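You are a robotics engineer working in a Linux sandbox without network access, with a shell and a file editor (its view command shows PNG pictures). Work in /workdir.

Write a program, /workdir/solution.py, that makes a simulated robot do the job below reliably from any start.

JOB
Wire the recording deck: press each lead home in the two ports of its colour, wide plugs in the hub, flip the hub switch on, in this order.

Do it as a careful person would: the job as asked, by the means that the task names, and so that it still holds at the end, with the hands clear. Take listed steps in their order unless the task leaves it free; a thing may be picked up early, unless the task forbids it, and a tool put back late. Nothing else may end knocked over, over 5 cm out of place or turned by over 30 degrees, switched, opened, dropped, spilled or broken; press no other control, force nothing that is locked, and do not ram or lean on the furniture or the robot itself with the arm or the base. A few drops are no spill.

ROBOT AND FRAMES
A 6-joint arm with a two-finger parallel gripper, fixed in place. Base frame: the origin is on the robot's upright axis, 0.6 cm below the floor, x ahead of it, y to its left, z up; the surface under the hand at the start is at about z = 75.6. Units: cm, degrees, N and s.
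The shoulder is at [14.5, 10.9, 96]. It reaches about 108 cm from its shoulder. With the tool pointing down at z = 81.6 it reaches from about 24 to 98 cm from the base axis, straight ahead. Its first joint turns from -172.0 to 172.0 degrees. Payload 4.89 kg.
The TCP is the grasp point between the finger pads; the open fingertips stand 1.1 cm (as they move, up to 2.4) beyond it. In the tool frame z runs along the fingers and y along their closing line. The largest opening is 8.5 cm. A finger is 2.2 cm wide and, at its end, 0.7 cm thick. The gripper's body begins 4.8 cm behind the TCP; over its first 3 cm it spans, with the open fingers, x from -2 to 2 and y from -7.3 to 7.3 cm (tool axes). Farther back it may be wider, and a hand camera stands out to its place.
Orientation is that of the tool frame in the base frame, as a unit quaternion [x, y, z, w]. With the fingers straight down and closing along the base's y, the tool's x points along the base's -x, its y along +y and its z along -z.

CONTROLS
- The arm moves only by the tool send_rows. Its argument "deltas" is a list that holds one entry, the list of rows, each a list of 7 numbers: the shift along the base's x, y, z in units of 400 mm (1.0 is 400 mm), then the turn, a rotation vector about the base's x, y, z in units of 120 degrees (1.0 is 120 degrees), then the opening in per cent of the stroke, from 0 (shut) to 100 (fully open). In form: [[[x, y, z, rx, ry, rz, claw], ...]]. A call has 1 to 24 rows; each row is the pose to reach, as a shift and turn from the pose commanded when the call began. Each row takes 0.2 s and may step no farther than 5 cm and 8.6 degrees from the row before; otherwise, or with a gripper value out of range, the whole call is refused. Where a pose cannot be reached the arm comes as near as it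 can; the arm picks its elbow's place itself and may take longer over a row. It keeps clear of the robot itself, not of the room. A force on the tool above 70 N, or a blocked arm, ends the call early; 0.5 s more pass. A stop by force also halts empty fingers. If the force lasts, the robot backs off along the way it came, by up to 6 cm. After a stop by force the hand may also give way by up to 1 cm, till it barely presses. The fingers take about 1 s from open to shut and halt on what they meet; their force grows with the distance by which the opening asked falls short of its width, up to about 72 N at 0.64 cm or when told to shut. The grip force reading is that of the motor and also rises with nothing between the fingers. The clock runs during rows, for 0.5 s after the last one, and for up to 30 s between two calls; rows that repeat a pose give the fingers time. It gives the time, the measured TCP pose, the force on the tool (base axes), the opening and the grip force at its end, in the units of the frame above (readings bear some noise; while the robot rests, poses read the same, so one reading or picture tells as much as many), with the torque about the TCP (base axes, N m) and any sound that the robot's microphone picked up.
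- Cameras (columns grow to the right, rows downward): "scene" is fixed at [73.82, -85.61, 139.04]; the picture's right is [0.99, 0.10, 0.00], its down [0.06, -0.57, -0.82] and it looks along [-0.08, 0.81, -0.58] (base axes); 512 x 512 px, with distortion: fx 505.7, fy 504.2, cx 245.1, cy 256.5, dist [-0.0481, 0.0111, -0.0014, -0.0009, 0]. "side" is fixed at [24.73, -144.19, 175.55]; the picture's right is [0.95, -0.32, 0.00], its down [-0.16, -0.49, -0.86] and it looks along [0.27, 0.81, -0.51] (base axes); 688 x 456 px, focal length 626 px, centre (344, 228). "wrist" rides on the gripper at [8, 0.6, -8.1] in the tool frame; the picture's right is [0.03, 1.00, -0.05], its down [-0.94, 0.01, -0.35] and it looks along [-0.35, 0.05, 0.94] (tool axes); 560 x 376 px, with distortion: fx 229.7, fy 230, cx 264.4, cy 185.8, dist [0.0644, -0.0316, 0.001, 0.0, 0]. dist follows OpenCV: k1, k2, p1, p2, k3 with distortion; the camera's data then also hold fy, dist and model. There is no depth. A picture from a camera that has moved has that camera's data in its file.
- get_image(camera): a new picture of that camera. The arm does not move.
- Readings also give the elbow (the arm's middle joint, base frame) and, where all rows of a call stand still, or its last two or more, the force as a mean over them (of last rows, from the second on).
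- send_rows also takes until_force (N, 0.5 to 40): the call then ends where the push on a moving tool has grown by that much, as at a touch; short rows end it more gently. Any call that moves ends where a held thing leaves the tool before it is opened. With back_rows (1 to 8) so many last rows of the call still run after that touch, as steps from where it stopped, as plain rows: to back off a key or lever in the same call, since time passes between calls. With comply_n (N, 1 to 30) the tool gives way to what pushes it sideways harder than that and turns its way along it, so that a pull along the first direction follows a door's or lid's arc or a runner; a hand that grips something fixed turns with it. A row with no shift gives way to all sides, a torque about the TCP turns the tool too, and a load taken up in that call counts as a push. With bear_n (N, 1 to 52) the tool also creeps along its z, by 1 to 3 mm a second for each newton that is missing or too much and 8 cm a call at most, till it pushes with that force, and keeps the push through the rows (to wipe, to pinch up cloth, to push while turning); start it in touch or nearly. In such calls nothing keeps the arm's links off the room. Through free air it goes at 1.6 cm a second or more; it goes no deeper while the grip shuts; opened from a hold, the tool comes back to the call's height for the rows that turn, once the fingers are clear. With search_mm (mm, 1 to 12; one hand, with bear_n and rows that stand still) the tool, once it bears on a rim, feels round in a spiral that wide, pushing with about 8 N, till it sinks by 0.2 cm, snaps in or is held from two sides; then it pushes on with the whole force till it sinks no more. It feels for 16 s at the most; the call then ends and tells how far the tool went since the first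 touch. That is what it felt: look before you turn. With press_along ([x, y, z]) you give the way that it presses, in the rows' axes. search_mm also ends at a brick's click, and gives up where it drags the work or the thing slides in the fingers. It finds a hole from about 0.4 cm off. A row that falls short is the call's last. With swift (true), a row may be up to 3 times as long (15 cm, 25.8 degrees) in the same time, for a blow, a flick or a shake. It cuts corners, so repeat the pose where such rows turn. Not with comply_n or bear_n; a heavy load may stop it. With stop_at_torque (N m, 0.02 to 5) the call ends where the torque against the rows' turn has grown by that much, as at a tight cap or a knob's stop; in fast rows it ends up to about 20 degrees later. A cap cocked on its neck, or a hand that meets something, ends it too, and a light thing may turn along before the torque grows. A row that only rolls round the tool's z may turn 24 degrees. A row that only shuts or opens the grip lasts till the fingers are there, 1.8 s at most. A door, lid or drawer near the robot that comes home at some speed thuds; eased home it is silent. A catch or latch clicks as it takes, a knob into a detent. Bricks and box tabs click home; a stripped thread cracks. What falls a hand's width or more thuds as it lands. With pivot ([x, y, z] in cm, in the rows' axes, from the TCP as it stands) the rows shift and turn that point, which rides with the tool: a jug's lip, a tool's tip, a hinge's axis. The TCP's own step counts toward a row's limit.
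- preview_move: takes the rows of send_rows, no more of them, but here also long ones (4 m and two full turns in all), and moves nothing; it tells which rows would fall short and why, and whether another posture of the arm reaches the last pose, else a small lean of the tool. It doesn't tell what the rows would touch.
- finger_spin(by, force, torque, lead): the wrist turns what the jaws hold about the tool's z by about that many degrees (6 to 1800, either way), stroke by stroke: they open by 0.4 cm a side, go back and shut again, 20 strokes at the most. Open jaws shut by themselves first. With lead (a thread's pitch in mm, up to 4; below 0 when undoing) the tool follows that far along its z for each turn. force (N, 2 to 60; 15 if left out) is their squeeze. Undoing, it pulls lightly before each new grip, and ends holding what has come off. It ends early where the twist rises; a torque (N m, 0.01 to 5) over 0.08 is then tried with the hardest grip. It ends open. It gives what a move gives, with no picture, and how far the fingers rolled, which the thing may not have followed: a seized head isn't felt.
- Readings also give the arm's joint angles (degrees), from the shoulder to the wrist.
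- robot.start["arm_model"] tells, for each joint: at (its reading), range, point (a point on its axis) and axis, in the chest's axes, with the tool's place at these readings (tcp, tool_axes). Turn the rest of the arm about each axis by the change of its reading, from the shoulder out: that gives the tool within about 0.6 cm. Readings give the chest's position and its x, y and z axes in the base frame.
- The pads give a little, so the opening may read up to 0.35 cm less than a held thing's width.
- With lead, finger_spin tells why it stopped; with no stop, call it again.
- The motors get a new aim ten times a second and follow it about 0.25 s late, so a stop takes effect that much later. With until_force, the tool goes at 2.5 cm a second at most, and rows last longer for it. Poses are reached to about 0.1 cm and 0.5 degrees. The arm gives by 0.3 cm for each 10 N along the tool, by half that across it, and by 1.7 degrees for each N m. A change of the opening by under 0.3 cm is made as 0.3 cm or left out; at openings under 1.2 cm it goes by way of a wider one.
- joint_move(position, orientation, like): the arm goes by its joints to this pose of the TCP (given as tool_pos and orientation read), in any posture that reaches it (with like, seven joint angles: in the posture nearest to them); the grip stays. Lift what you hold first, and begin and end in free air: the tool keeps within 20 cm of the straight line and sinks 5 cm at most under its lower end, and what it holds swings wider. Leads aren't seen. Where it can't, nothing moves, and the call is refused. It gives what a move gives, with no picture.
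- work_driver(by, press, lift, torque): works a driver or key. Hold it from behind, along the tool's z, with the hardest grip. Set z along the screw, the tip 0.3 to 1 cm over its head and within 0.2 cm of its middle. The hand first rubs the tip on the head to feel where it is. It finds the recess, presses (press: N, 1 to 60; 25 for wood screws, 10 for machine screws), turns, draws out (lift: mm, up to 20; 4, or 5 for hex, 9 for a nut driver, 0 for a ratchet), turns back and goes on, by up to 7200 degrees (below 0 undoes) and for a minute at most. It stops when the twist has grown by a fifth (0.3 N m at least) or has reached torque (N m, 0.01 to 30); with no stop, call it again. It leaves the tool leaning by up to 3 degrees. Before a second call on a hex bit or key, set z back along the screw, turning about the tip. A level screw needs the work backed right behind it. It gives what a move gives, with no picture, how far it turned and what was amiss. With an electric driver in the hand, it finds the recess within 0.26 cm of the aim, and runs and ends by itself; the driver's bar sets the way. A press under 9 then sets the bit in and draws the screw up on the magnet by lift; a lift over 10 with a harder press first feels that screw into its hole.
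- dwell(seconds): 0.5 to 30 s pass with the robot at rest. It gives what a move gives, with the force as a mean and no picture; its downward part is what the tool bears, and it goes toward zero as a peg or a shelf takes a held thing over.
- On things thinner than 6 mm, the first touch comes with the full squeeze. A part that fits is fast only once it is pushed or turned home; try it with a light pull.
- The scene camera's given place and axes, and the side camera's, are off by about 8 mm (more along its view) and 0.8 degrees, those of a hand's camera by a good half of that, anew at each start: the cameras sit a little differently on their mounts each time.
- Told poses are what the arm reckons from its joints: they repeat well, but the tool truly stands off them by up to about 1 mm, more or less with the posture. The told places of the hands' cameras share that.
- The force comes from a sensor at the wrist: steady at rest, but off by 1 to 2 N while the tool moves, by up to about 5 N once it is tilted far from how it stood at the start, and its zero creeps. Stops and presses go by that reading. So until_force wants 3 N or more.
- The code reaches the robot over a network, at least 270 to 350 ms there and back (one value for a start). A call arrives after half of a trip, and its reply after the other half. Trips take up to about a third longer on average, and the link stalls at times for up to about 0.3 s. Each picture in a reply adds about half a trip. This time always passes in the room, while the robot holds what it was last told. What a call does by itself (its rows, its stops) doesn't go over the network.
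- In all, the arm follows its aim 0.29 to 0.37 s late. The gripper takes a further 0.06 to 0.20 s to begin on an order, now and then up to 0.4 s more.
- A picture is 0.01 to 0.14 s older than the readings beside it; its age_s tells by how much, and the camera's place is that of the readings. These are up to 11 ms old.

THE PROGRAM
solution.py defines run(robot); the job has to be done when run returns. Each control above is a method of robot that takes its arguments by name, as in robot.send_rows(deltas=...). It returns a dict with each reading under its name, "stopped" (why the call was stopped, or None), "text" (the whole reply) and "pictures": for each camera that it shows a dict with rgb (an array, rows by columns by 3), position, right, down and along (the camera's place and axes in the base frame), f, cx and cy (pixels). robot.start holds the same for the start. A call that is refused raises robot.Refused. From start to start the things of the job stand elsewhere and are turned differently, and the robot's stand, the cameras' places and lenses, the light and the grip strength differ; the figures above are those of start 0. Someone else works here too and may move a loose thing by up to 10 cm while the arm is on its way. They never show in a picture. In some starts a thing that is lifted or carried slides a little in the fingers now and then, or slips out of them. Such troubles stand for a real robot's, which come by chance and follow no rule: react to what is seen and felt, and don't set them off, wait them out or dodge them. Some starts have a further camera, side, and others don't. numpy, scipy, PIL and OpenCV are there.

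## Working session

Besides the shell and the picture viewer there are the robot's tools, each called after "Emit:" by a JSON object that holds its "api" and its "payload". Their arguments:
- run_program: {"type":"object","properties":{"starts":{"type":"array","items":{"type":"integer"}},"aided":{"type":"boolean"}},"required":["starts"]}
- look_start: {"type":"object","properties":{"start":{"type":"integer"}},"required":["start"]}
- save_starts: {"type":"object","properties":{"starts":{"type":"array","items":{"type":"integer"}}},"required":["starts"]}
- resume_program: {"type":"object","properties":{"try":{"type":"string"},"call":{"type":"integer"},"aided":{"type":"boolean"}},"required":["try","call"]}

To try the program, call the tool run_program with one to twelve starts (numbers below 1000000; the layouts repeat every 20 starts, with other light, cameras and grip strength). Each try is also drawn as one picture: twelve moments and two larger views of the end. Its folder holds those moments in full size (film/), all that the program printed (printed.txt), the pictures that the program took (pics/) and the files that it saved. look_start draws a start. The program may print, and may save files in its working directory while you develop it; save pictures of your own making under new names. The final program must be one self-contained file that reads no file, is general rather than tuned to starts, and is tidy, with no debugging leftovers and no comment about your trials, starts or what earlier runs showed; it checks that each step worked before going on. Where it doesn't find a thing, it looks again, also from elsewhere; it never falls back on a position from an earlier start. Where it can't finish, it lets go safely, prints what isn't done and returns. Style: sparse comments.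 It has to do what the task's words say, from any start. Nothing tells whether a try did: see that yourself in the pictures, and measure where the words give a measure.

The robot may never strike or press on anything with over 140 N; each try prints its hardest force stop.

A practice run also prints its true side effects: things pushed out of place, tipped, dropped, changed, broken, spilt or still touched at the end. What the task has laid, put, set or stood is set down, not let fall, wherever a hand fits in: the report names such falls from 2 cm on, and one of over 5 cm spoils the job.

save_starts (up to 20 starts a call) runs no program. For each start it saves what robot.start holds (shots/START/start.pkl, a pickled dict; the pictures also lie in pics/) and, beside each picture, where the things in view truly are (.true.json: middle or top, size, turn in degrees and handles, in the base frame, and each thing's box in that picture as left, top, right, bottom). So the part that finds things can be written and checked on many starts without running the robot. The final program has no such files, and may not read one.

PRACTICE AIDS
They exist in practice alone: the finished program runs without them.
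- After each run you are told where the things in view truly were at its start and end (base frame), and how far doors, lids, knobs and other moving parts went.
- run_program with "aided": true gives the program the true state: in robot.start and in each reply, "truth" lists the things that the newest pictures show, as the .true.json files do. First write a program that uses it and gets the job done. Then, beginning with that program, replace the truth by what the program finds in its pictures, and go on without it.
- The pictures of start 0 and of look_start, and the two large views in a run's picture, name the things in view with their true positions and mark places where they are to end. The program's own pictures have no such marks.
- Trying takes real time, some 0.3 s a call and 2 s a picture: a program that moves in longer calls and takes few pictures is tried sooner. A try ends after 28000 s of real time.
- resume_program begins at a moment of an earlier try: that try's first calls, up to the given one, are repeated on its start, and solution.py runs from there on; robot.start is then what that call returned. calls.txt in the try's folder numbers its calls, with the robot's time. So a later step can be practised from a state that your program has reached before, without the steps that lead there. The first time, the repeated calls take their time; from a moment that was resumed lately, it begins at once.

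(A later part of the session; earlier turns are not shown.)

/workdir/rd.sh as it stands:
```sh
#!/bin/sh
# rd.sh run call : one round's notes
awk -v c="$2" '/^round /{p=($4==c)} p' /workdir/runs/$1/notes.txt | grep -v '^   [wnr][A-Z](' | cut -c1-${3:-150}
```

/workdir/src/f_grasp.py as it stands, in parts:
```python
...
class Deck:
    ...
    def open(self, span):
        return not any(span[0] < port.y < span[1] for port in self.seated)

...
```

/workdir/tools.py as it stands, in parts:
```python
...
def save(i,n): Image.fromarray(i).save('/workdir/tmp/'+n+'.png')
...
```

```bash
cd /workdir && sed -n 318,345p src/g_job.py; python sm.py 049; cat runs/052*/printed.txt | cut -c1-170 | tail -60; cat runs/053*/printed.txt | cut -c1-200| tail -50
```

```text
        arm.latched = min(arm.latched, len(depths))
        doubts = {port: (port not in deck.snapped) - depth - 0.2 * self.shifts[port] for port, depth in depths.items()}
        if arm.latched == len(depths) or max(doubts.values(), default=0) < 0.1:
            return True
        port = max(doubts, key=doubts.get)
        self.shifts[port] += 1
        note(f'  -> again {port.colour} {port.y:.1f}', round(depths[port], 2)) #DEV
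        self.press_again(port, depths[port])
        return False

    def read_leads(self, views):
        """Finds the leads that aren't wired yet; True if all of them are in sight."""
        self.views = [mask_fixtures(view, self.deck) for view in views]
        self.tops = top_maps(self.views)
        self.plugs = find_plugs(self.views, self.tops, self.deck.vacant)
        colours = sorted({port.colour for port in self.deck.vacant})
        self.leads = [lead for c in colours if (lead := find_lead(c, self.tops, self.plugs))]
        return len(self.leads) == len(colours)

    def grasp_for(self, plug, port, close=(), seen_as=None):
        others = [other for other in self.plugs if other is not plug]
        return plan_grasp(seen_as or plug, port, others, [*close, *self.views], self.deck, self.tried)

    def options(self, lead):
        """The lead's loose plugs, each with a cost, its port and its grasp, the best first."""
        ports = sorted((port for port in self.deck.vacant if port.colour == lead.colour), key=lambda p: p.y)
        options, crossing = [], 0.9 if self.deck.crossed(lead) else 4
        for plug in sorted(lead.plugs, key=lambda plug: plug.pose.p[1]):
049_start40 45:mG22Ef 75:mB-26 107:mO-26 139:mW-22f wG+J nG+J 235:mY16f 265:mY22 wY+J nY+J 364:mR-1f 394:nR1.5#!shut 421:mW-10f nW+J wW+J 518:rOb2.6> rO+J 580:rOb2.6> rO+JJJJ 652:dBD rB+J rBP+J 743:tR!landed 764:mR24!pinch 782:tR!pinch 800:mR24!pinch 818:tR!pinch 836:mR24!pinch 854:tR!pinch 872:mR24!pinch 890:tR!pinch 908:mR24!pinch 926:tR!pinch 944:mR24!pinch 962:tR!pinch 980:mR24!pinch 998:tR!pinch 1016:mR8!pinch 1034:tR!pinch 1052:mR24!pinch 1070:tR!pinch 1088:mR24!pinch 1106:tR!pinch 1124:mR24!pinch 1142:tR!pinch  one: a narrow red plug is not in its port.
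Not done: the hub is not switched on.
049_start41 45:mG21f 75:mB-26 107:mO-26 139:mW-14 wG+J 205:nG0.9E!eased nG+J 263:mY21f 293:wYb2.5> wY+J nY+J 387:mR7f wW+J nW+J 486:rOb2.3> rO+J rO+J rB+J rBP+J wR+J nR+J 724:end  
049_start42 45:mG26f 75:mB-26 107:mO-27 139:mW-14 171:mG12 nG+J wG+J 270:mY22f wY+JJ 338:dBD 357:nYJJJJJU>!pulled 410:dBD nY+JJJJ 473:dBD 492:mW-22 524:mR-2f 553:nRJJJJUK>!pulled 602:dBD wW+JJ nW+J 695:rOc3.5> 723:rO0.9UUS>!pulled rO+JJJJ 811:dBD rOP+J 870:tR 897:nRJJJJJU>!pulled 948:dBD rB+J 1003:rBc3.0> 1031:rB0.9P^!landed 1058:rB1.5P!landed 1082:rB2.3P!landed 1106:rB3.7P!landed 1130:rBb4.6P!landed 1154:rB3.7P!landed 1178:rB4.5P!landed 1202:tB 1229:tB 1256:tB 1282:rBb3.4> 1309:rB>!shut 1336:rB>!shut 1363:rB1.6>!shut rB+J  one: a narrow red plug is not in its port.
Not done: the hub is not switched on.
049_start43 45:mG26f 75:mB-26 107:mO-26 139:mW-15 171:mG11 nG+J wG+J 272:mY20E!eased 297:mY22Ef wY+J 363:nYJ 398:mR8f wW+J nW+J 496:rOb2.3> rO+J 559:rOb2.4> rO+J rB+ rB+J wR+ nR+J 758:end  
049_start44 45:mG26 76:mB-26 108:mO-25 140:mW-16 172:mG12f wG+J nG+J 268:mY23f wY+J nY+J 366:mR-2f 396:nRJJJJUK 443:dBD 462:aRE 485:aRE 508:aRE 531:aRE 554:aRE wW+J 611:nWc2.9> nW+J rO+J 707:rOb3.0P> rO+JJ 777:rBJJJJJU 828:dBD aB+JU 876:rB0.9P!landed 900:rB2.5P!landed 924:rB4.0P!landed 948:rBb4.5P!landed 973:rBc3.1> rB+J wR+J 1069:nRc3.0> nR+JJ 1135:end  
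049_start45 45:mG26!landed 66:mG26f 96:mB-26 128:mO-26 160:mW-15 192:mG12 nG+J wG+J 291:mY23f wY+J nY+J 388:mR-1f 420:nRUK 455:aRE 478:aRE 501:aGUU wW+J 564:nWb2.5> nW+J rO+J rO+J wR+J 732:nRb2.5> 759:nRUK 794:aYUU 823:aYUU rB+JJ rBP+J 974:dBD 993:nR0.8PJJJJJUK 1049:dBD 1082:aGUU 1111:aYUU 1140:end 1199:end  Not done: a plug has not snapped home.
049_start46 45:mG26f 75:mG2 107:mB-26 139:mO-26 171:mW-14 203:mW-22 235:mG10f nG+J wG+J 333:wYc4.0> 361:wYb2.5> 388:nY>!shut wY+J nY+J 483:mR6f wW+J 545:nW!landed 567:nW3.0!landed 588:nWb3.6H!landed 611:nWb5.0> nW+J 672:tOE rO+J 736:rOc3.0> 764:rO>!shut 791:rO>!shut 818:rO1.0>!shut 845:rO1.9P>!shut 876:rOJJJJJHU 929:dBD 948:aO 967:aO aO+JU rB+J rB2.2P+J wR+J nR+J 1156:dBD 1175:end  
049_start47 45:mG24Ef 76:mB-26 107:mO-26 139:mW-12 171:mG12 wG+J nG+J 270:mW-8f nW+J wWP+JJ rO+J 413:rOU aO+JJ 482:mY24f 512:mY20 545:mY24f 575:mY19f nY+JJJJJJUS wY+J 694:mR-0f 726:mR4f 757:nRPJJJJJUUSK>!pulled rB+J rBP+J wR+J 925:nRJJJJJUUSK>!pulled 983:dBD 1002:dBD 1021:dBD 1040:nRJJJJJUK 1089:dBD 1108:dBD 1127:nRb2.8!landed 1148:nRc3.1H> 1177:nRJJJJJUUSK 1234:dBD 1253:dBD 1272:dBD 1291:dBD 1310:aRE 1333:aGUU 1362:aYUU 1391:end 1429:aBUU 1458:aRE 1481:end  Not done: a plug has not snapped home.
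   probe [-0.55  0.04 -0.02] [-4.  0. -3.] 
      plug [-0.6   0.09  0.1 ] tilt 0 green [-0.11  0.   -0.06]
   (-0.1, 1.6, 1.05) t 1.7 [ 1.07  0.02 -0.04] [-0.  1. -2.] 
      plug [-0.39  0.02 -0.  ] tilt 0 green [ 0.6   0.01 -0.06]
   back [ 0.77  0.05 -0.06] [-1.  0. -1.] 
   back [ 0.49  0.07 -0.05] [-0.  0. -0.] 
   back [ 0.26  0.1  -0.07] [-0.  0. -1.] 
      deck [ 0.85 -0.02  0.  ] -1.0 8 slid 0.8
   probe [-0.52 -0.02 -0.04] [-4.  0. -0.] 
      plug [-0.59 -0.01  0.1 ] tilt 0 green [-0.14  0.01 -0.06]
   (-0.1, 1.6, 1.05) t 1.7 [ 1.09  0.05 -0.05] [ 2.  1. -1.] 
      plug [-0.18 -0.04 -0.  ] tilt 0 green [ 0.45  0.11 -0.06]
   back [ 0.92  0.01 -0.04] [ 3.  1. -0.] 
   back [ 0.71  0.02 -0.05] [-0.  0.  1.] 
   back [ 0.49  0.02 -0.04] [ 1.  0. -0.] 
      deck [0.71 0.04 0.  ] -0.7 7 slid 1.6
   probe [-0.51  0.04 -0.03] [-5. -0. -2.] 
      plug [-0.58  0.    0.1 ] tilt 0 green [-0.18  0.04 -0.06]
   (-2.3, 1.4, 1.2) t 1.7 [ 1.03  0.07 -0.06] [-7. -0.  0.] 
      plug [-0.28  0.06  0.1 ] tilt 0 green [ 0.43  0.05 -0.06]
   back [ 0.98  0.06 -0.05] [ 3.  0. -1.] 
   back [ 0.74  0.07 -0.06] [ 0.  0. -0.] 
   back [ 0.52  0.07 -0.07] [0. 0. 0.] 
      deck [0.69 0.01 0.  ] -0.8 6 slid 2.3
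   probe [-0.5   0.02 -0.09] [-5. -0. -0.] 
      plug [-0.47  0.03 -0.  ] tilt 1 green [-0.17  0.02 -0.06]
   (-0.1, 4.7, 0, 1.2) t 2.0 [ 0.99  0.01 -0.07] [-7. -0.  1.] ['heard: snap']
      plug [ 0.06 -0.07 -0.  ] tilt 0 green [ 0.12  0.08 -0.06]
   yank [-1.21  0.01 -0.12] [ 1.  0. -1.] ['heard: pop']
      deck [ 1.08 -0.16  0.  ] -1.2 7 slid 3.3
   probe [-0.38  0.01 -0.06] [-7. -0. -2.] 
      plug [-0.49 -0.05 -0.  ] tilt 1 green [-0.08  0.05 -0.06]
   (-0.1, 1.6, 1.05) t 1.7 [ 1.1   0.03 -0.09] [ 1.  1. -3.] 
      plug [-0.19  0.01 -0.  ] tilt 1 green [ 0.53  0.08 -0.06]
   back [ 0.95  0.01 -0.07] [ 3.  1. -2.] 
   back [ 0.75  0.01 -0.09] [-0. -0. -1.] 
   back [ 0.55 -0.01 -0.08] [ 0. -0. -0.] 
      deck [0.79 0.   0.  ] -0.9 8 slid 4.1
   probe [-0.5   0.07 -0.  ] [-7. -0. -0.] 
      plug [-0.49 -0.04 -0.  ] tilt 0 green [-0.07  0.08 -0.06]
   (-0.1, 4.7, 0, 1.2) t 1.9 [ 1.06  0.   -0.  ] [-3. -0. -0.] ['heard: snap']
      plug [ 0.02 -0.02 -0.  ] tilt 0 green [ 0.15  0.02 -0.06]
   yank [-0.98  0.04 -0.04] [ 7.  2. -3.] 
   yank [-2.34  0.06 -0.03] [ 5.  1. -2.] 
EXC
y-0.03 z+0.00 r2 p0 w0 -0.64:2(-0,-2) -0.54:6(1,0) -0.45:11(-0,1) -0.34:14(-2,1) -0.29:18(-3,3) -0.24:18(-3,3) [-0.14 -0.01] ---- [-1.68 -0.02  2.48] yaw -0 tilt -1
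y-0.03 z+0.00 r3.5 p0 w0 -0.64:3(-0,0) -0.53:6(-1,2) -0.48:10(0,3) -0.35:13(0,3) -0.29:17(-2,4) -0.28:18(-2,4) [-0.16 -0.01] ---- [-1.68 -0.02  2.48] yaw -0 tilt -1
y-0.03 z+0.00 r5 p0 w0 -0.64:3(1,-1) -0.52:6(1,-0) -0.46:9(-0,1) -0.34:13(0,3) -0.30:18(-2,3) -0.29:22(-2,4) [-0.23 -0.  ] ---- [-1.68 -0.02  2.48] yaw -0 tilt -1
y-0.03 z+0.00 r6.5 p0 w0 -0.65:3(-0,-2) -0.50:6(-0,-1) -0.46:10(-1,0) -0.40:14(-1,1) -0.29:17(-2,2) -0.28:23(-3,3) [-0.28 -0.02] ---- [-1.78 -0.01  2.48] yaw -0 tilt -1
y-0.03 z+0.00 r8 p0 w0 -0.62:2(0,-1) -0.51:5(0,0) -0.46:9(-0,1) -0.36:13(-1,1) -0.35:18(-2,3) -0.33:22(-2,4) [-0.32 -0.01] ---- [-1.78 -0.01  2.48] yaw -0 tilt -1
y-0.03 z+0.00 r-3.5 p0 w0 -0.62:2(0,0) -0.48:5(0,0) -0.45:10(-1,1) -0.38:13(-1,2) -0.30:15(-2,2) -0.26:18(-2,3) [ 0.11 -0.01] ---- [-1.68 -0.02  2.48] yaw -0 tilt -1
(-0.1, 1.6, 1.05) [ 0.11 -0.04 -0.05] [-7. -2.  2.] ['heard: snap'] [-1.28 -0.04  2.48] yaw -0 tilt 0
slid [np.float64(0.0), np.float64(0.0), np.float64(0.0)]
down False
shut 6.6 74.9 [-2.72 -0.96  3.04] [-0.12 -0.01 -0.09]
1 [-0.11  0.   -0.14] [-4.05  6.86  2.5 ] 6.6 
2 [-0.11 -0.02 -0.14] [-3.47 13.7   2.  ] 6.6 
3 [-0.09 -0.09 -0.13] [-3.66 22.84  2.59] 6.6 
4 [-0.12 -0.2  -0.07] [-4.45 30.32  3.39] 6.6 
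5 [-0.11 -0.38 -0.09] [-1.63 34.51  2.75] 6.6 
6 [-0.1  -0.67 -0.08] [-1.2  35.92  2.42] 6.6 
7 [-0.05 -1.1  -0.08] [-1.25 33.33  2.12] 6.6 
moved [ 0.28 26.8  -0.  ] -0.4337297978277645
EXC
```

```bash
cd /workdir && ./rd.sh 049_start47 413; ./rd.sh 049_start46 876; ./rd.sh 049_start46 948;  ./rd.sh 049_start43 363; ./rd.sh 049_start44 777; ./rd.sh 049_start42 723
```

```text
round 11 call 413 t 890 seated 5 latched 5 slid 0.0 0.0
   seat green 14.5 [-0.19  0.01 -0.03] 0.72 [0.99 0.98 0.98]
  plan 1.8 B[-30,-21]2 O[-27,-6]1 R[-2,2]2 Y[20,33]2
   round [ -5.31 -26.02   0.55] -49 score 0.91 grasp 0.0 cost 0.1
  -> round orange to -20.5
   close [ 0.06 -0.02  0.  ] 0 0.83
   grasp cost 0.00 firm True body True gap 2.24 [-0.45  0.    0.22] skew -0 lean 8 z 0.55 
   landed [ 0.04 -0.06 -0.04] 
   shut 1.21 74.5 
   carried [ 0.51 -0.83  0.48] 1.21 
   held [ 0.03  0.01 -0.  ] pitch -0.1 score 0.56 kept 0.52 
      -1.35 [-1.37  0.01 -0.04] [ 0.37 -0.16  1.09] 1.21 
      -1.05 [-1.08 -0.03  0.07] [-1.56 -0.64  3.  ] 1.21 
      -0.75 [-0.92 -0.02  0.06] [-6.42 -1.02  4.27] 1.21 
      -0.45 [-0.7  -0.02  0.08] [-7.81 -1.89  4.59] 1.21 
      -0.15 [-0.65 -0.03  0.07] [-16.26  -2.63   5.68] 1.21 
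      0.15 [-0.65 -0.03  0.08] [-28.45  -0.92   7.72] 1.21 
   pulled [-0.13  0.01  0.03] [-4.53 -0.43  1.9 ] ['stopped in row 3: the force on the tool changed by as much a']
  shift [0. 0. 0.] [0. 0. 0.] 32 30
round 28 call 876 t 1850 seated 7 latched 7 slid 0.7 0.8
   seat green 14.5 [-0.16 -0.01 -0.01] 0.66 [0.99 0.98 0.98]
  plan 1.4 B[-30,-21]2 O[-15,-5]1 R[1,11]1
   round [ -7.11 -13.64   0.78] -30 score 0.86 grasp 0.5 cost 2.6
  -> round orange to -20.5
   close [ 0.1  -0.04 -0.  ] -1 0.8
   grasp cost 0.51 firm True body True gap 2.24 [-0.15  0.    0.11] skew -0 lean 2 z 0.77 
   landed [ 0.05 -0.    0.07] 
   shut 1.08 94.2 
   carried [ 0.37  1.27 -0.7 ] 1.08 
   held [-0.06  0.03 -0.  ] pitch 0.0 score 0.50 kept 0.48 
      -1.35 [-1.34 -0.02 -0.09] [0.19 0.15 0.44] 1.08 
      -1.05 [-1.08 -0.04 -0.07] [-0.14  0.34 -0.11] 1.08 
      -0.75 [-0.81 -0.08 -0.01] [-3.73  1.23  1.19] 1.08 
      -0.45 [-0.46 -0.07  0.01] [-3.98  0.85  1.3 ] 1.08 
      -0.15 [-0.32 -0.09  0.02] [-6.78  1.64  2.48] 1.08 
      jab -0.65 [ 0.49 -0.01  0.03] [-4.91  1.51  2.7 ] 
      0.50 [ 0.49 -0.01  0.03] [-4.84  1.58  2.53] 1.08 
      jab -1.97 [ 1.39 -0.01 -0.07] [-7.36  1.45  2.1 ] 
      1.53 [ 1.39 -0.01 -0.07] [-7.56  1.76  2.09] 1.08 
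      jab -0.06 [ 2.36 -0.02 -0.05] [-4.06  2.27  1.4 ] 
      2.39 [ 2.36 -0.02 -0.05] [-4.09  2.38  1.47] 1.08 
      jab -0.08 [ 3.4  -0.12 -0.06] [-2.31 -1.51  0.2 ] 
      3.42 [ 3.4  -0.12 -0.07] [-2.26 -1.29  0.17] 1.08 
      3.72 [ 3.42 -0.12 -0.05] [-13.59  -0.84   2.49] 1.08 
      jab 2.77 [ 4.6  -0.   -0.08] [ 4.94  3.67 -0.4 ] 
   pulled [-0.02 -0.02  0.  ] [-0.23  0.96  0.6 ] ['stopped in row 3: the force on the tool changed by as much a']
   hooked [-2.5  3.  -4.3]
  shift [ 3.   -0.4   2.59] [ 2.83 -0.22  2.46] 23 13
round 30 call 948 t 1989 seated 8 latched 7 slid 1.4 -1.6
   seat orange -20.5 [-0.22  0.02  0.04] 0.76 [0.97 0.99 0.95]
   seat white -14.5 [-0.19 -0.29 -0.06] 0.65 [0.98 0.99 0.99]
  -> again orange -20.5 -0.22
   landed [-0.01 -0.02  0.8 ] ['stopped in row 5: the force on the tool changed by as much a']
  shift [0. 0. 0.] [0. 0. 0.] 29 26
round 10 call 363 t 801 seated 3 latched 3 slid 0.0 0.0
   seat green 8.5 [ 0.28 -0.06 -0.  ] 0.64 [0.99 0.96 0.99]
   seat yellow 5.1 [0.19 0.01 0.03] 0.73 [0.99 0.99 0.99]
   seat green 14.5 [ 0.26  0.   -0.  ] 0.64 [0.98 0.99 0.99]
  plan 1.3 B[-30,-23]2 O[-29,-21]2 R[-8,-2]2 W[-19,-12]2 Y[5,27]1
   narrow [-8.37 25.86  0.45] 62 score 0.89 grasp 0.0 cost 0.0
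  -> narrow yellow to 21.0
   close [0.   0.04 0.  ] 0 0.85
   grasp cost 0.00 firm True body True gap 2.34 [-0.45 -0.    0.22] skew -0 lean 8 z 0.45 
   landed [ 0.02  0.03 -0.03] 
   shut 1.28 94.6 
   carried [ 0.09  0.02 -0.16] 1.28 
   held [ 0.02 -0.01 -0.  ] pitch 0.6 score 0.63 kept 0.61 
      -0.65 [-0.66  0.04 -0.05] [ 0.13  0.17 -0.12] 1.28 
      -0.35 [-0.38  0.   -0.05] [-0.73  0.7  -0.68] 1.28 
      -0.05 [-0.18  0.01 -0.05] [-3.41 -0.28  0.13] 1.28 
      0.25 [ 0.09  0.03 -0.06] [-4.59  0.31  0.47] 1.28 
      jab -0.16 [ 0.69 -0.01 -0.03] [-9.42 -2.    2.  ] 
  shift [ 0.4   0.   -0.32] [ 0.39  0.01 -0.34] 25 19
round 24 call 777 t 1657 seated 8 latched 8 slid 0.6 0.8
   seat orange -20.5 [ 0.16 -0.03  0.01] 0.79 [0.99 0.99 0.97]
  plan 0.0 B[-31,-21]2 R[1,28]2
   round [ -8.73 -30.6    0.55] -12 score 0.89 grasp 0.2 cost 0.2
   round [ -8.21 -22.98   0.55] -24 score 0.90 grasp 0.0 cost 1.1
  -> round blue to -27.2
   close [-0.01  0.05 -0.  ] 0 0.84
   grasp cost 0.05 firm True body True gap 2.24 [-0.45 -0.    0.22] skew 0 lean 8 z 0.55 
   landed [-0.02 -0.03 -0.03] 
   shut 1.19 39.8 
   carried [-0.59  1.68 -0.68] 1.19 
   held [-0.03  0.02 -0.  ] pitch 0.0 score 0.57 kept 0.57 
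      -0.85 [-0.82 -0.06 -0.04] [-0.95  1.25 -0.84] 1.19 
      -0.55 [-0.63 -0.06 -0.07] [-4.21  1.97 -0.32] 1.19 
      -0.25 [-0.46 -0.04 -0.03] [-7.5   2.43  0.55] 1.19 
      jab -0.81 [ 0.33 -0.01 -0.07] [-1.31  1.69 -1.1 ] 
      0.34 [ 0.33 -0.01 -0.07] [-1.2   1.57 -0.99] 1.19 
      0.64 [ 0.37 -0.01 -0.05] [-9.72  2.15  1.3 ] 1.19 
      jab -2.25 [ 1.11 -0.01 -0.06] [-7.62  1.69  0.8 ] 
      1.25 [ 1.11 -0.01 -0.06] [-7.6   1.95  0.86] 1.19 
      jab -0.35 [ 1.95 -0.03 -0.05] [-7.15  0.74  0.3 ] 
      2.10 [ 1.95 -0.03 -0.05] [-7.04  1.09  0.31] 1.19 
      jab -0.59 [ 2.9  -0.02 -0.07] [-1.37  1.08 -1.1 ] 
      2.91 [ 2.89 -0.02 -0.07] [-1.08  1.31 -1.48] 1.19 
      3.21 [ 3.01 -0.04 -0.07] [-8.29  2.08 -2.04] 1.19 
      jab 2.54 [ 4.38  0.02 -0.08] [ 2.01  1.75 -3.2 ] 
   pulled [-0.24  0.01  0.01] [-6.17  0.89  1.1 ] ['stopped in row 3: the force on the tool changed by as much a']
  shift [ 2.2  -0.2   2.11] [ 2.33 -0.14  2.09] 21 11
round 21 call 723 t 1605 seated 6 latched 6 slid -1.4 2.0
  plan 3.3 B[-30,-20]2 O[-33,-21]2 R[-2,1]1
   round [ -9.51 -31.3    0.55] 20 score 0.69 grasp 3.1 cost 4.2
   round [ -7.76 -21.91   0.83] -16 score 0.79 grasp 0.8 cost 1.7
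  -> round orange to -5.1
   close [-0.02  0.03 -0.  ] 0 0.75
   grasp cost 0.90 firm True body True gap 3.13 [-0.73 -0.16  0.22] skew 25 lean 8 z 0.83 
   landed [ 0.03 -0.02 -0.02] 
   shut 1.19 44.6 
   carried [-0.7   0.23  0.07] 1.19 
   held [0. 0. 0.] pitch 0.0 score 0.00 kept 0.00 
      -1.35 [-1.54 -0.    0.01] [-7.34 -0.4   0.2 ] 1.19 
      -1.05 [-1.38  0.01 -0.02] [-9.82 -0.39  1.51] 1.19 
   pulled [-1.8  -0.01  0.02] [-0.26  0.16 -0.09] 
   held [-0.   -0.01  0.  ] pitch -0.1 score 0.01 kept 0.01 
   search [-1.3  -0.09  0.66] [-8.24  0.44 -0.19] 1.19 ['the tool went since the first touch: [0.03, -0.13, 0.63]']
      -1.20 [-1.3  -0.04 -0.02] [-10.15   2.53   0.56] 1.19 
   pulled [-1.55 -0.13 -0.01] [-0.29  0.56 -0.05] 
   aside [ -8.75 -17.25] 1
   carried [-0.52  0.65 -0.24] 1.19 
   FAILED
  shift [0.2  0.   0.16] [0.22 0.02 0.12] 30 20
```

View /workdir/start0/pics/000_scene.png

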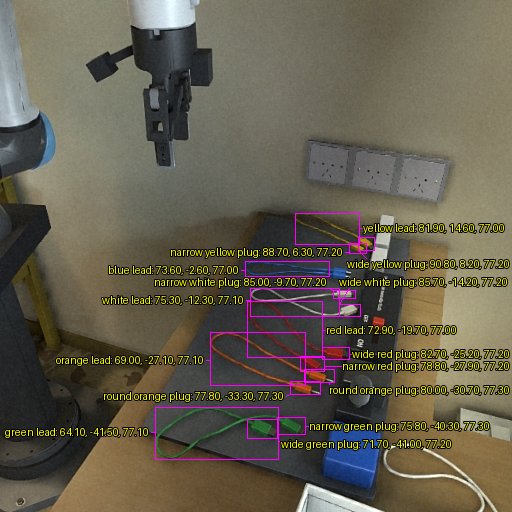

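```bash
cd /workdir && python - <<'E'
import glob,re
rows=[]
for d in sorted(glob.glob('runs/04[59]*')+glob.glob('runs/038*')):
    try: t=open(d+'/notes.txt').read()
    except: continue
    for r in re.split(r'\nround ',t)[1:]:
        m=re.search(r'-> (\w+) (\w+)(.*)',r); h=re.search(r'held .*score (\S+)',r)
        if m and h: rows.append((float(h[1]),d[5:],r.split()[2],m[1],m[2],'snap' in r,'search' in r,'FAILED' in r))
rows.sort()
print(len(rows))
for r in rows[:28]: print(r)
print()
rows=[]
for d in sorted(glob.glob('runs/04[59]*')):
    t=open(d+'/notes.txt').read()
    for r in re.split(r'\nround ',t)[1:]:
        for m in re.finditer(r'seat (\w+) (\S+) \[(.*?)\] (\S+) \[(.*)\]',r):
            rows.append((float(m[4]),d[5:],r.split()[2],r.split()[6],r.split()[8],m[1],m[2],m[3],m[5]))
rows.sort()
for r in rows[:45]: print(r)
E
```

```text
233
(0.0, '049_start42', '723', 'round', 'orange', False, True, True)
(0.16, '049_start47', '302', 'narrow', 'white', True, False, False)
(0.19, '049_start42', '660', 'narrow', 'white', True, False, False)
(0.21, '045_start34', '644', 'wide', 'white', True, False, False)
(0.24, '038_start7', '333', 'wide', 'white', True, False, False)
(0.25, '049_start44', '639', 'narrow', 'white', True, False, False)
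(0.26, '038_start31', '432', 'narrow', 'white', True, False, False)
(0.26, '038_start4', '284', 'narrow', 'white', True, False, False)
(0.26, '045_start34', '610', 'narrow', 'white', True, False, False)
(0.27, '038_start7', '295', 'narrow', 'white', True, False, False)
(0.27, '049_start40', '451', 'narrow', 'white', True, False, False)
(0.27, '049_start43', '462', 'narrow', 'white', True, False, False)
(0.27, '049_start44', '577', 'wide', 'white', True, False, False)
(0.27, '049_start46', '638', 'narrow', 'white', True, False, False)
(0.28, '045_start36', '486', 'wide', 'white', True, False, False)
(0.28, '049_start43', '428', 'wide', 'white', True, False, False)
(0.28, '049_start45', '530', 'wide', 'white', True, False, False)
(0.28, '049_start46', '511', 'wide', 'white', True, False, False)
(0.29, '049_start40', '484', 'wide', 'white', True, False, False)
(0.29, '049_start47', '337', 'wide', 'white', True, False, False)
(0.3, '038_start14', '484', 'wide', 'white', True, False, False)
(0.3, '038_start30', '495', 'wide', 'white', True, False, False)
(0.3, '045_start35', '1045', 'round', 'blue', True, True, False)
(0.32, '038_start4', '323', 'wide', 'white', True, False, True)
(0.32, '045_start32', '648', 'wide', 'white', True, False, False)
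(0.33, '045_start32', '615', 'narrow', 'white', True, False, False)
(0.33, '045_start37', '533', 'narrow', 'white', True, False, False)
(0.33, '049_start41', '418', 'wide', 'white', True, False, False)

(0.0, '045_start35', '1089', '12', '11', 'white', '-14.5', '-0.35  0.    0.01', '0.01 0.01 0.01')
(0.02, '049_start44', '577', '5', '4', 'red', '27.5', '-0.18 -0.04 -0.01', '0.64 0.29 0.5 ')
(0.04, '049_start47', '1127', '12', '11', 'red', '27.5', '-0.43  0.11  0.01', '0.6 0.1 0.5')
(0.05, '049_start45', '935', '11', '10', 'red', '27.5', '-0.    0.15  0.02', '0.61 0.19 0.5 ')
(0.06, '049_start45', '478', '5', '4', 'red', '27.5', '-0.06  0.01 -0.  ', '0.8  0.21 0.5 ')
(0.07, '049_start45', '530', '5', '4', 'red', '27.5', '-0.1   0.04  0.01', '0.8  0.19 0.5 ')
(0.1, '049_start47', '1310', '12', '11', 'red', '27.5', '0.58 0.07 0.01', '0.63 0.44 0.5 ')
(0.1, '049_start47', '1458', '12', '11', 'red', '27.5', '0.69 0.07 0.02', '0.65 0.47 0.5 ')
(0.11, '049_start45', '1111', '12', '11', 'red', '27.5', '0.67 0.13 0.03', '0.74 0.65 0.5 ')
(0.11, '049_start47', '1333', '12', '11', 'red', '27.5', '0.68 0.09 0.02', '0.65 0.47 0.5 ')
(0.11, '049_start47', '1429', '12', '11', 'red', '27.5', '0.82 0.15 0.04', '0.65 0.51 0.5 ')
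(0.13, '049_start44', '554', '5', '4', 'red', '27.5', '-0.63 -0.27 -0.03', '0.81 0.42 0.5 ')
(0.13, '049_start45', '794', '10', '9', 'red', '27.5', '0.82 0.16 0.05', '0.72 0.53 0.5 ')
(0.13, '049_start45', '823', '10', '9', 'red', '27.5', '0.7  0.09 0.01', '0.75 0.52 0.5 ')
(0.13, '049_start45', '852', '10', '9', 'red', '27.5', '0.76 0.17 0.04', '0.71 0.51 0.5 ')
(0.13, '049_start47', '1362', '12', '11', 'red', '27.5', '0.78 0.22 0.06', '0.67 0.51 0.5 ')
(0.13, '049_start47', '1391', '12', '11', 'red', '27.5', '0.8  0.17 0.05', '0.66 0.5  0.5 ')
(0.14, '049_start45', '1140', '12', '11', 'red', '27.5', '0.63 0.16 0.04', '0.72 0.63 0.5 ')
(0.14, '049_start45', '1199', '12', '11', 'red', '27.5', '0.8  0.21 0.06', '0.69 0.54 0.5 ')
(0.14, '049_start47', '1481', '12', '11', 'red', '27.5', '0.79 0.2  0.05', '0.66 0.48 0.5 ')
(0.16, '049_start45', '1082', '12', '11', 'red', '27.5', '0.6  0.24 0.07', '0.72 0.55 0.5 ')
(0.18, '049_start45', '501', '5', '4', 'red', '27.5', '0.66 0.16 0.02', '0.8  0.47 0.5 ')
(0.19, '049_start44', '485', '5', '4', 'red', '27.5', '-0.61 -0.31 -0.06', '0.93 0.57 0.5 ')
(0.19, '049_start45', '455', '5', '4', 'red', '27.5', '0.7  0.19 0.03', '0.8  0.48 0.5 ')
(0.25, '049_start44', '508', '5', '4', 'red', '27.5', '-0.61 -0.3  -0.07', '0.94 0.65 0.5 ')
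(0.27, '049_start44', '531', '5', '4', 'red', '27.5', '-0.62 -0.32 -0.08', '0.94 0.68 0.5 ')
(0.51, '045_start37', '301', '2', '2', 'green', '8.5', ' 0.14 -0.03  0.06', '0.99 0.99 0.99')
(0.54, '049_start44', '462', '5', '4', 'red', '27.5', '-0.45 -0.43 -0.07', '0.98 0.99 0.5 ')
(0.54, '049_start46', '736', '7', '7', 'green', '8.5', ' 0.24 -0.03 -0.  ', '0.99 0.99 0.99')
(0.55, '045_start32', '813', '10', '9', 'green', '14.5', '-0.07  0.   -0.05', '0.38 0.99 0.98')
(0.55, '045_start34', '542', '4', '4', 'green', '8.5', ' 0.2  -0.01 -0.04', '0.99 0.99 0.99')
(0.55, '045_start37', '271', '2', '2', 'green', '8.5', ' 0.15 -0.03  0.03', '0.99 0.99 0.99')
(0.55, '049_start42', '695', '6', '6', 'green', '14.5', ' 0.15 -0.01  0.01', '0.99 0.98 0.95')
(0.56, '045_start34', '741', '9', '9', 'green', '8.5', ' 0.19 -0.01 -0.05', '0.99 0.99 0.99')
(0.56, '045_start37', '398', '4', '4', 'green', '8.5', ' 0.2  -0.02  0.03', '0.99 0.99 0.99')
(0.56, '049_start42', '1003', '9', '9', 'green', '14.5', ' 0.15 -0.01  0.04', '0.99 0.98 0.98')
(0.56, '049_start42', '1229', '9', '9', 'orange', '-20.5', '-0.16  0.01  0.06', '0.99 0.99 0.98')
(0.56, '049_start42', '1256', '9', '9', 'orange', '-20.5', '-0.15 -0.02  0.08', '0.99 0.99 0.99')
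(0.57, '045_start32', '586', '6', '6', 'green', '14.5', '-0.19  0.   -0.01', '0.83 0.99 0.99')
(0.57, '045_start37', '369', '4', '4', 'green', '8.5', ' 0.17 -0.01  0.  ', '0.99 0.99 0.99')
(0.57, '049_start41', '320', '2', '2', 'green', '14.5', '-0.29  0.01 -0.01', '0.99 0.97 0.97')
(0.57, '049_start46', '1050', '9', '9', 'orange', '-20.5', ' 0.16 -0.01  0.02', '0.92 0.95 0.95')
(0.57, '049_start46', '361', '2', '2', 'green', '8.5', '-0.14 -0.04  0.04', '0.99 0.99 0.98')
(0.58, '045_start34', '768', '9', '9', 'green', '8.5', ' 0.15  0.01 -0.09', '0.99 0.99 0.99')
(0.58, '045_start34', '875', '12', '12', 'blue', '-27.2', ' 0.18 -0.04 -0.03', '0.99 0.99 0.99')
```

```bash
cd /workdir && cat t22.py; grep -h -B1 "eased" runs/04[59]*/notes.txt runs/038*/notes.txt | grep -v '^--' | paste - - | cut -c1-120 | head -50; python t22.py | tail -40 | cut -c1-220
```

```text
import re,glob
for d in sorted(glob.glob('runs/038*')+glob.glob('runs/045*')+glob.glob('runs/049*')):
    try: t=open(d+'/notes.txt').read()
    except: continue
    out=[]
    for blk in re.split(r'\n  -> ',t)[1:]:
        if not blk.startswith('move'): continue
        s=re.search(r'shut (\S+) (\S+)',blk); e=re.search(r'eased (\S+) (\S+)',blk); u=re.search(r'up (\S+)',blk); l=re.search(r'laid \[.*?\] (\S+)',blk)
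        if s: out.append(f"{s[1]}"+(f"e{e[1]}/{float(e[2]):.0f}" if e else '')+f">{u[1] if u else '-'}>{l[1] if l else '-'}"); F=s[2]
    print(d[5:],F,' '.join(out))
   shut 0.0 47.6 	   eased 0.21 0.0 
   shut 0.07 64.8 	   eased 0.21 38.0 
   shut 0.07 64.5 	   eased 0.28 8.3 
   shut 0.0 76.3 	   eased 0.27 8.3 
   shut 0.0 76.4 	   eased 0.31 7.4 
   shut 0.0 41.5 	   eased 0.21 0.0 
   shut 0.0 67.9 	   eased 0.23 18.6 
   shut 0.0 33.3 	   eased 0.12 0.2 
   shut 0.0 79.7 	   eased 0.2 0.1 
   shut 0.09 94.4 	   eased 0.27 13.8 
   shut 0.0 32.0 ['stopped in row 2: the held thing left the tool; the commande']	   eased 0.22 0.0 
   shut 0.0 29.8 	   eased 0.0 10.1 
   shut 0.0 28.9 	   eased 0.22 0.0 
   shut 0.0 28.6 	   eased 0.22 0.1 
   shut 0.0 32.2 	   eased 0.22 0.0 
   shut 0.0 20.6 	   eased 0.19 0.1 
   shut 0.0 19.5 	   eased 0.19 0.1 
   shut 0.08 92.6 	   eased 0.28 11.2 
   shut 0.0 71.2 	   eased 0.03 59.1 
   shut 0.0 60.5 	   eased 0.19 0.0 
   shut 0.0 55.4 	   eased 0.19 0.0 
   shut 0.07 87.8 	   eased 0.29 12.8 
   shut 0.0 85.1 	   eased 0.28 8.9 
   shut 0.0 75.1 	   eased 0.2 0.4 
   shut 0.08 96.6 	   eased 0.28 12.6 
038_start14 58.3 0.24>0.24>0.2 0.28>0.24>0.24 0.2>0.16>0.16 0.12>0.12>0.12 0.24>0.2>0.08 0.2>0.2>0.2 0.24>0.24>0.2
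038_start17 83.9 0.2>0.2>0.2 0.24>0.12>0.12 0.24>0.16>0.16 0.2>0.16>0.04 0.2>0.12>0.12 0.24>0.2>0.2
038_start30 56.7 0.22>0.22>0.22 0.3>0.22>0.22 0.22>0.22>0.22 0.22>0.22>0.18 0.22>0.22>0.22 0.22>0.22>0.15 0.22>0.22>0.22
038_start31 87.2 0.24>0.17>0.12 0.19>0.17>0.05 0.24>0.17>0.07 0.19>0.19>0.19 0.07e0.29/13>0.29>0.29 0.19>0.05>0.0
038_start4 28.7 0.32>0.29>0.29 0.32>0.29>0.25 0.29>0.29>0.25 0.29>0.29>0.29 0.29>0.29>0.21
038_start7 96.5 0.0e0.28/9>0.28>0.28 0.2>0.2>0.2 0.2>0.08>0.0 0.0e0.2/0>->- 0.2>0.16>0.16 0.08e0.28/13>0.28>0.28 0.2>0.16>0.12
045_start32 29.7 0.28>0.25>0.08 0.28>0.28>0.28 0.2>0.2>0.2 0.28>0.28>0.17 0.28>0.28>0.28 0.28>0.28>0.28 0.28>0.28>0.28
045_start33 60.5 0.24>0.24>0.24 0.24>0.15>0.0 0.24>0.24>0.2 0.24>0.15>0.15 0.24>0.24>0.24 0.24>0.2>0.0 0.28>0.24>0.24 0.24>0.24>0.24
045_start34 65.2 0.23>0.19>0.04 0.23>0.19>0.11 0.15>0.15>0.15 0.27>0.27>0.27 0.23>0.19>0.11 0.11>0.11>0.11 0.23>0.19>0.04
045_start35 64.7 0.24>0.21>0.21 0.24>0.17>0.1 0.24>0.24>0.21 0.24>0.24>0.24 0.28>0.24>0.24 0.45>0.45>0.45 0.38>0.45>0.28 0.0e0.21/0>->- 0.21>0.21>0.21 0.28>0.28>0.24 0.24>0.24>0.21 0.07e0.21/38>0.21>0.21 0.24>0.24>0.24 0
045_start36 59.5 0.24>0.24>0.24 0.24>0.15>0.12 0.24>0.21>0.12 0.24>0.21>0.09 0.24>0.24>0.21 0.24>0.24>0.24 0.24>0.24>0.15
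045_start37 76.4 0.0e0.27/8>0.27>0.27 0.23>0.16>0.12 0.23>0.2>0.2 0.23>0.2>0.16 0.23>0.23>0.23 0.16>0.16>0.12 0.23>0.2>0.0 0.0e0.31/7>0.31>0.31
045_start38 50.4 0.23>0.21>0.12 0.28>0.23>0.21 0.28>0.23>0.23 0.28>0.23>0.21 0.28>0.28>0.28 0.28>0.28>0.23 0.28>0.28>0.28 0.28>0.28>0.28 0.28>0.28>0.28 0.28>0.28>0.28 0.28>0.28>0.28 0.23>0.23>0.23 0.39>0.39>0.53 0.28>0.2
045_start39 85.6 0.21>0.21>0.16 0.21>0.21>0.12 0.21>0.21>0.12 0.23>0.07>0.0 0.23>0.23>0.23 0.16>0.16>0.16 0.21>0.07>0.0
049_start40 71.5 0.0e0.23/19>0.29>0.29 0.23>0.17>0.0 0.23>0.2>0.17 0.2>0.2>0.2 0.12>0.12>0.12 0.23>0.23>0.2 0.23>0.09>0.0 0.2>0.2>0.2
049_start41 41.4 0.23>0.23>0.23 0.27>0.27>0.27 0.27>0.23>0.2 0.27>0.23>0.23 0.2>0.2>0.16 0.27>0.27>0.23
049_start42 44.9 0.26>0.23>0.07 0.23>0.2>0.07 0.26>0.23>0.17 0.26>0.2>0.17 0.26>0.23>0.23 0.26>0.23>0.23 0.26>0.26>0.26 0.26>0.26>0.2
049_start43 94.1 0.2>0.15>0.03 0.2>0.12>0.09 0.2>0.15>0.03 0.2>0.12>0.09 0.2>0.15>0.15 0.0e0.2/0>->- 0.09e0.27/14>0.27>0.27 0.2>0.12>0.0
049_start44 39.6 0.14>0.14>0.14 0.29>0.25>0.25 0.29>0.29>0.25 0.29>0.25>0.25 0.22>0.22>0.22 0.29>0.25>0.11 0.29>0.25>0.22
049_start45 26.0 0.31>0.29>0.24 0.29>0.29>0.29 0.29>0.29>0.29 0.29>0.29>0.29 0.19>0.19>0.19 0.29>0.24>0.12 0.31>0.29>0.29
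049_start46 94.0 0.2>0.08>0.0 0.13>0.13>0.08 0.24>0.2>0.08 0.2>0.2>0.2 0.2>0.13>0.0 0.15>0.15>0.15 0.13>0.13>0.08 0.2>0.13>0.0
049_start47 75.0 0.0e0.03/59>0.28>0.28 0.25>0.15>0.09 0.25>0.19>0.19 0.19>0.19>0.19 0.25>0.19>0.19 0.19>0.19>0.19 0.12>0.03>0.0 0.25>0.25>0.25 0.15>0.15>0.15 0.25>0.25>0.25 0.25>0.19>0.03 0.25>0.25>0.15
```

```bash
cd /workdir && cat rp.py | head -50; python - <<'E'
from PIL import Image
import glob
ims=[Image.open(f'runs/049_start40/d{c:04d}_round.jpg') for c in (394,421,743,764)]
W,H=ims[0].size
s=Image.new('RGB',(W*2,H*2))
for k,i in enumerate(ims): s.paste(i,(k%2*W,k//2*H))
s.save('tmp/a.png')
E
./rd.sh 049_start40 394;./rd.sh 049_start40 743; ./rd.sh 049_start40 764; sed -n '/^def find_lead/,$p' src/e_plugs.py
```

```text
from tools import *
import sys,time,glob
class Stop(Exception): pass
class Replay:
    class Refused(Exception): pass
    def __init__(s,run,upto=10**9):
        s.L=log(run); s.start=s.L[0][2]; s.i=0; s.upto=upto
    def get(s,i):
        r=dict(s.L[i][2])
        if r.get('pictures'): r['pictures']={c:{**p,'rgb':cv2.imdecode(p['rgb'],1)} for c,p in r['pictures'].items()}
        return r
    def __getattr__(s,name):
        def call(**kw):
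            s.i+=1
            if s.i>s.upto or s.i>=len(s.L): raise Stop
            assert s.L[s.i][0]==name,(s.i,name,s.L[s.i][0])
            return s.get(s.i)
        return call
exec(open('/workdir/solution.py').read())
_D['notes']=sys.stdout; _D['save']=False
def sheet(run,kind,n,lo=0,hi=10**9,scale=1,every=1):
    fs=[f for f in sorted(glob.glob(f'/workdir/runs/{run}/d*.jpg')) if any(k in f for k in kind.split()) and lo<=int(f.split('/')[-1][1:5])<=hi][::every]
    ims=[]
    for f in fs:
        im=np.array(Image.open(f)); im=cv2.resize(im,None,fx=scale,fy=scale,interpolation=cv2.INTER_AREA)
        if 'round' not in f: cv2.putText(im,f.split('/')[-1][1:5],(3,12),0,.4,(255,255,255))
        ims.append(im)
    return grid(ims,n)
import os,re
def setup(run):
    R=Replay(run); arm=Arm.__new__(Arm); arm.latched=0; arm.cast=0; c=f'/workdir/runs/{run}/cal.pkl'
    C=pickle.load(open(c,'rb')); arm.mount_fix=Pose(*C['fix']); arm.told_mount=Pose(*C['told']); NV=7 if int(run[:3])>15 else 4
    ports=[Port(k,LEADS[k][int(abs(y)>HUB_HALF)],y) for k,y in C['ports']]
    deck=Deck(Pose(),ports)
    def view(i):
        n,p,Rm,seated=[f for f in C['frames'] if f[0]<=i+2*NV-2][-1]
        deck.frame=arm.frame=Pose(p,Rm); deck.seated={ports[k] for k in seated}
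        r=R.get(i); v=View(r['pictures']['wrist']); arm.reply=[x[2] for x in R.L[:i] if 'opening' in x[2]][-1]; v.gap=arm.reply['opening']; return arm.place(v)
    rounds=[int(x) for x in re.findall(r'round \d+ call (\d+)',open(f'/workdir/runs/{run}/notes.txt').read())]
    view.all=lambda c:[view(i) for i in range(c-2*NV+2,c+1,2)]
    return R,arm,deck,view,rounds
def stack(*ims):
    o=np.zeros((sum(i.shape[0] for i in ims),max(i.shape[1] for i in ims),3),np.uint8); y=0
    for i in ims: o[y:y+i.shape[0],:i.shape[1]]=i; y+=i.shape[0]
    return o
def from_pics(run,call):
    """views of a round from the pics folder (no log needed)"""
    C=pickle.load(open(f'/workdir/runs/{run}/cal.pkl','rb')); arm=Arm.__new__(Arm); arm.latched=0; arm.cast=0; arm.mount_fix=Pose(*C['fix']); arm.told_mount=Pose(*C['told'])
    ports=[Port(k,LEADS[k][int(abs(y)>HUB_HALF)],y) for k,y in C['ports']]
    n,p,Rm,seated=[f for f in C['frames'] if f[0]==call][0]; arm.frame=Pose(p,Rm); deck=Deck(arm.frame,ports); deck.seated={ports[k] for k in seated}
round 11 call 394 t 887 seated 4 latched 4 slid 0.0 0.0
  plan 1.8 B[-29,-22]2 O[-28,-21]1 R[-8,-0]2 W[-23,-16]1
   wide [-11.8   -5.51   0.45] -172 score 0.88 grasp 0.0 cost 5.2
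   narrow [-9.69 -1.07  0.81] 167 score 0.87 grasp 1.5 cost 2.9
  -> narrow red to 27.5
   close [-0.02  0.04 -0.  ] 1 0.57
   grasp cost 1.46 firm True body True gap 3.27 [-0.38 -0.15  0.22] skew 25 lean 8 z 0.81 
   landed [ 0.01  0.02 -0.  ] 
   shut 1.28 71.3 
   carried [ 1.56  0.36 -1.7 ] 1.33 ['stopped in row 23: the force on the tool changed by as much ']
   FAILED
  shift [0. 0. 0.] [0. 0. 0.] 29 24
round 22 call 743 t 1587 seated 10 latched 10 slid 0.9 -0.6
  plan 0.0 R[11,15]1
   narrow [-1.8  14.1   0.69] 154 score 0.61 grasp 4.2 cost 5.2
  -> tug red
   pinch 7.6 [-0.4 11. ] [-3.2  15.32  0.  ] -112 -22
   landed [-0.02 -0.08  1.08] ['stopped in row 4: the force on the tool changed by as much a']
   FAILED
  shift [0. 0. 0.] [0. 0. 0.] 26 23
round 23 call 764 t 1624 seated 10 latched 10 slid 0.9 -0.6
  plan 0.0 R[12,17]1
   narrow [-1.88 16.02  0.74] -2 score 0.74 grasp inf cost inf
  -> move red [-25.   24.5]
   pinch inf [-0.4 11.4]
   FAILED
  shift [0. 0. 0.] [ 0. -0.  0.] 27 23
def find_lead(colour, tops, plugs):
    """A lead as its top map shows it, or None; thick places stand in for plugs that weren't found."""
    cells = lattice(MAP_X, MAP_Y, 0.3)
    top, rival = tops[colour], np.max([tops[other] for other in tops if other != colour], 0)
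    cord = (top > 0.4) & (cv2.blur(top, (45, 45)) < 0.6) & (cv2.blur(top - 0.8 * rival, (5, 5)) > 0)
    pieces = ndimage.label(cv2.dilate(np.uint8(cord), np.ones((15, 15))))[0]
    sizes = np.bincount(pieces[cord & (cells[..., 0] > -26)], minlength=1)
    if sizes.max() < 200:
        return None
    cord &= np.isin(pieces, np.flatnonzero(sizes > 0.25 * sizes.max()))
    plugs = [plug for plug in plugs if plug.colour == colour]
    thickness = cv2.blur(np.float32(cord), (13, 13))
    ends = [plug.pose.p for plug in plugs] or cells[thickness > 0.9 * thickness.max()]
    ys = np.r_[cells[cord & (cells[..., 0] > -16)][:, 1], np.array(ends)[:, 1]]
    return Lead(colour, plugs, np.array(ends), cells[cord][::3], np.percentile(ys, (1, 99)))
```

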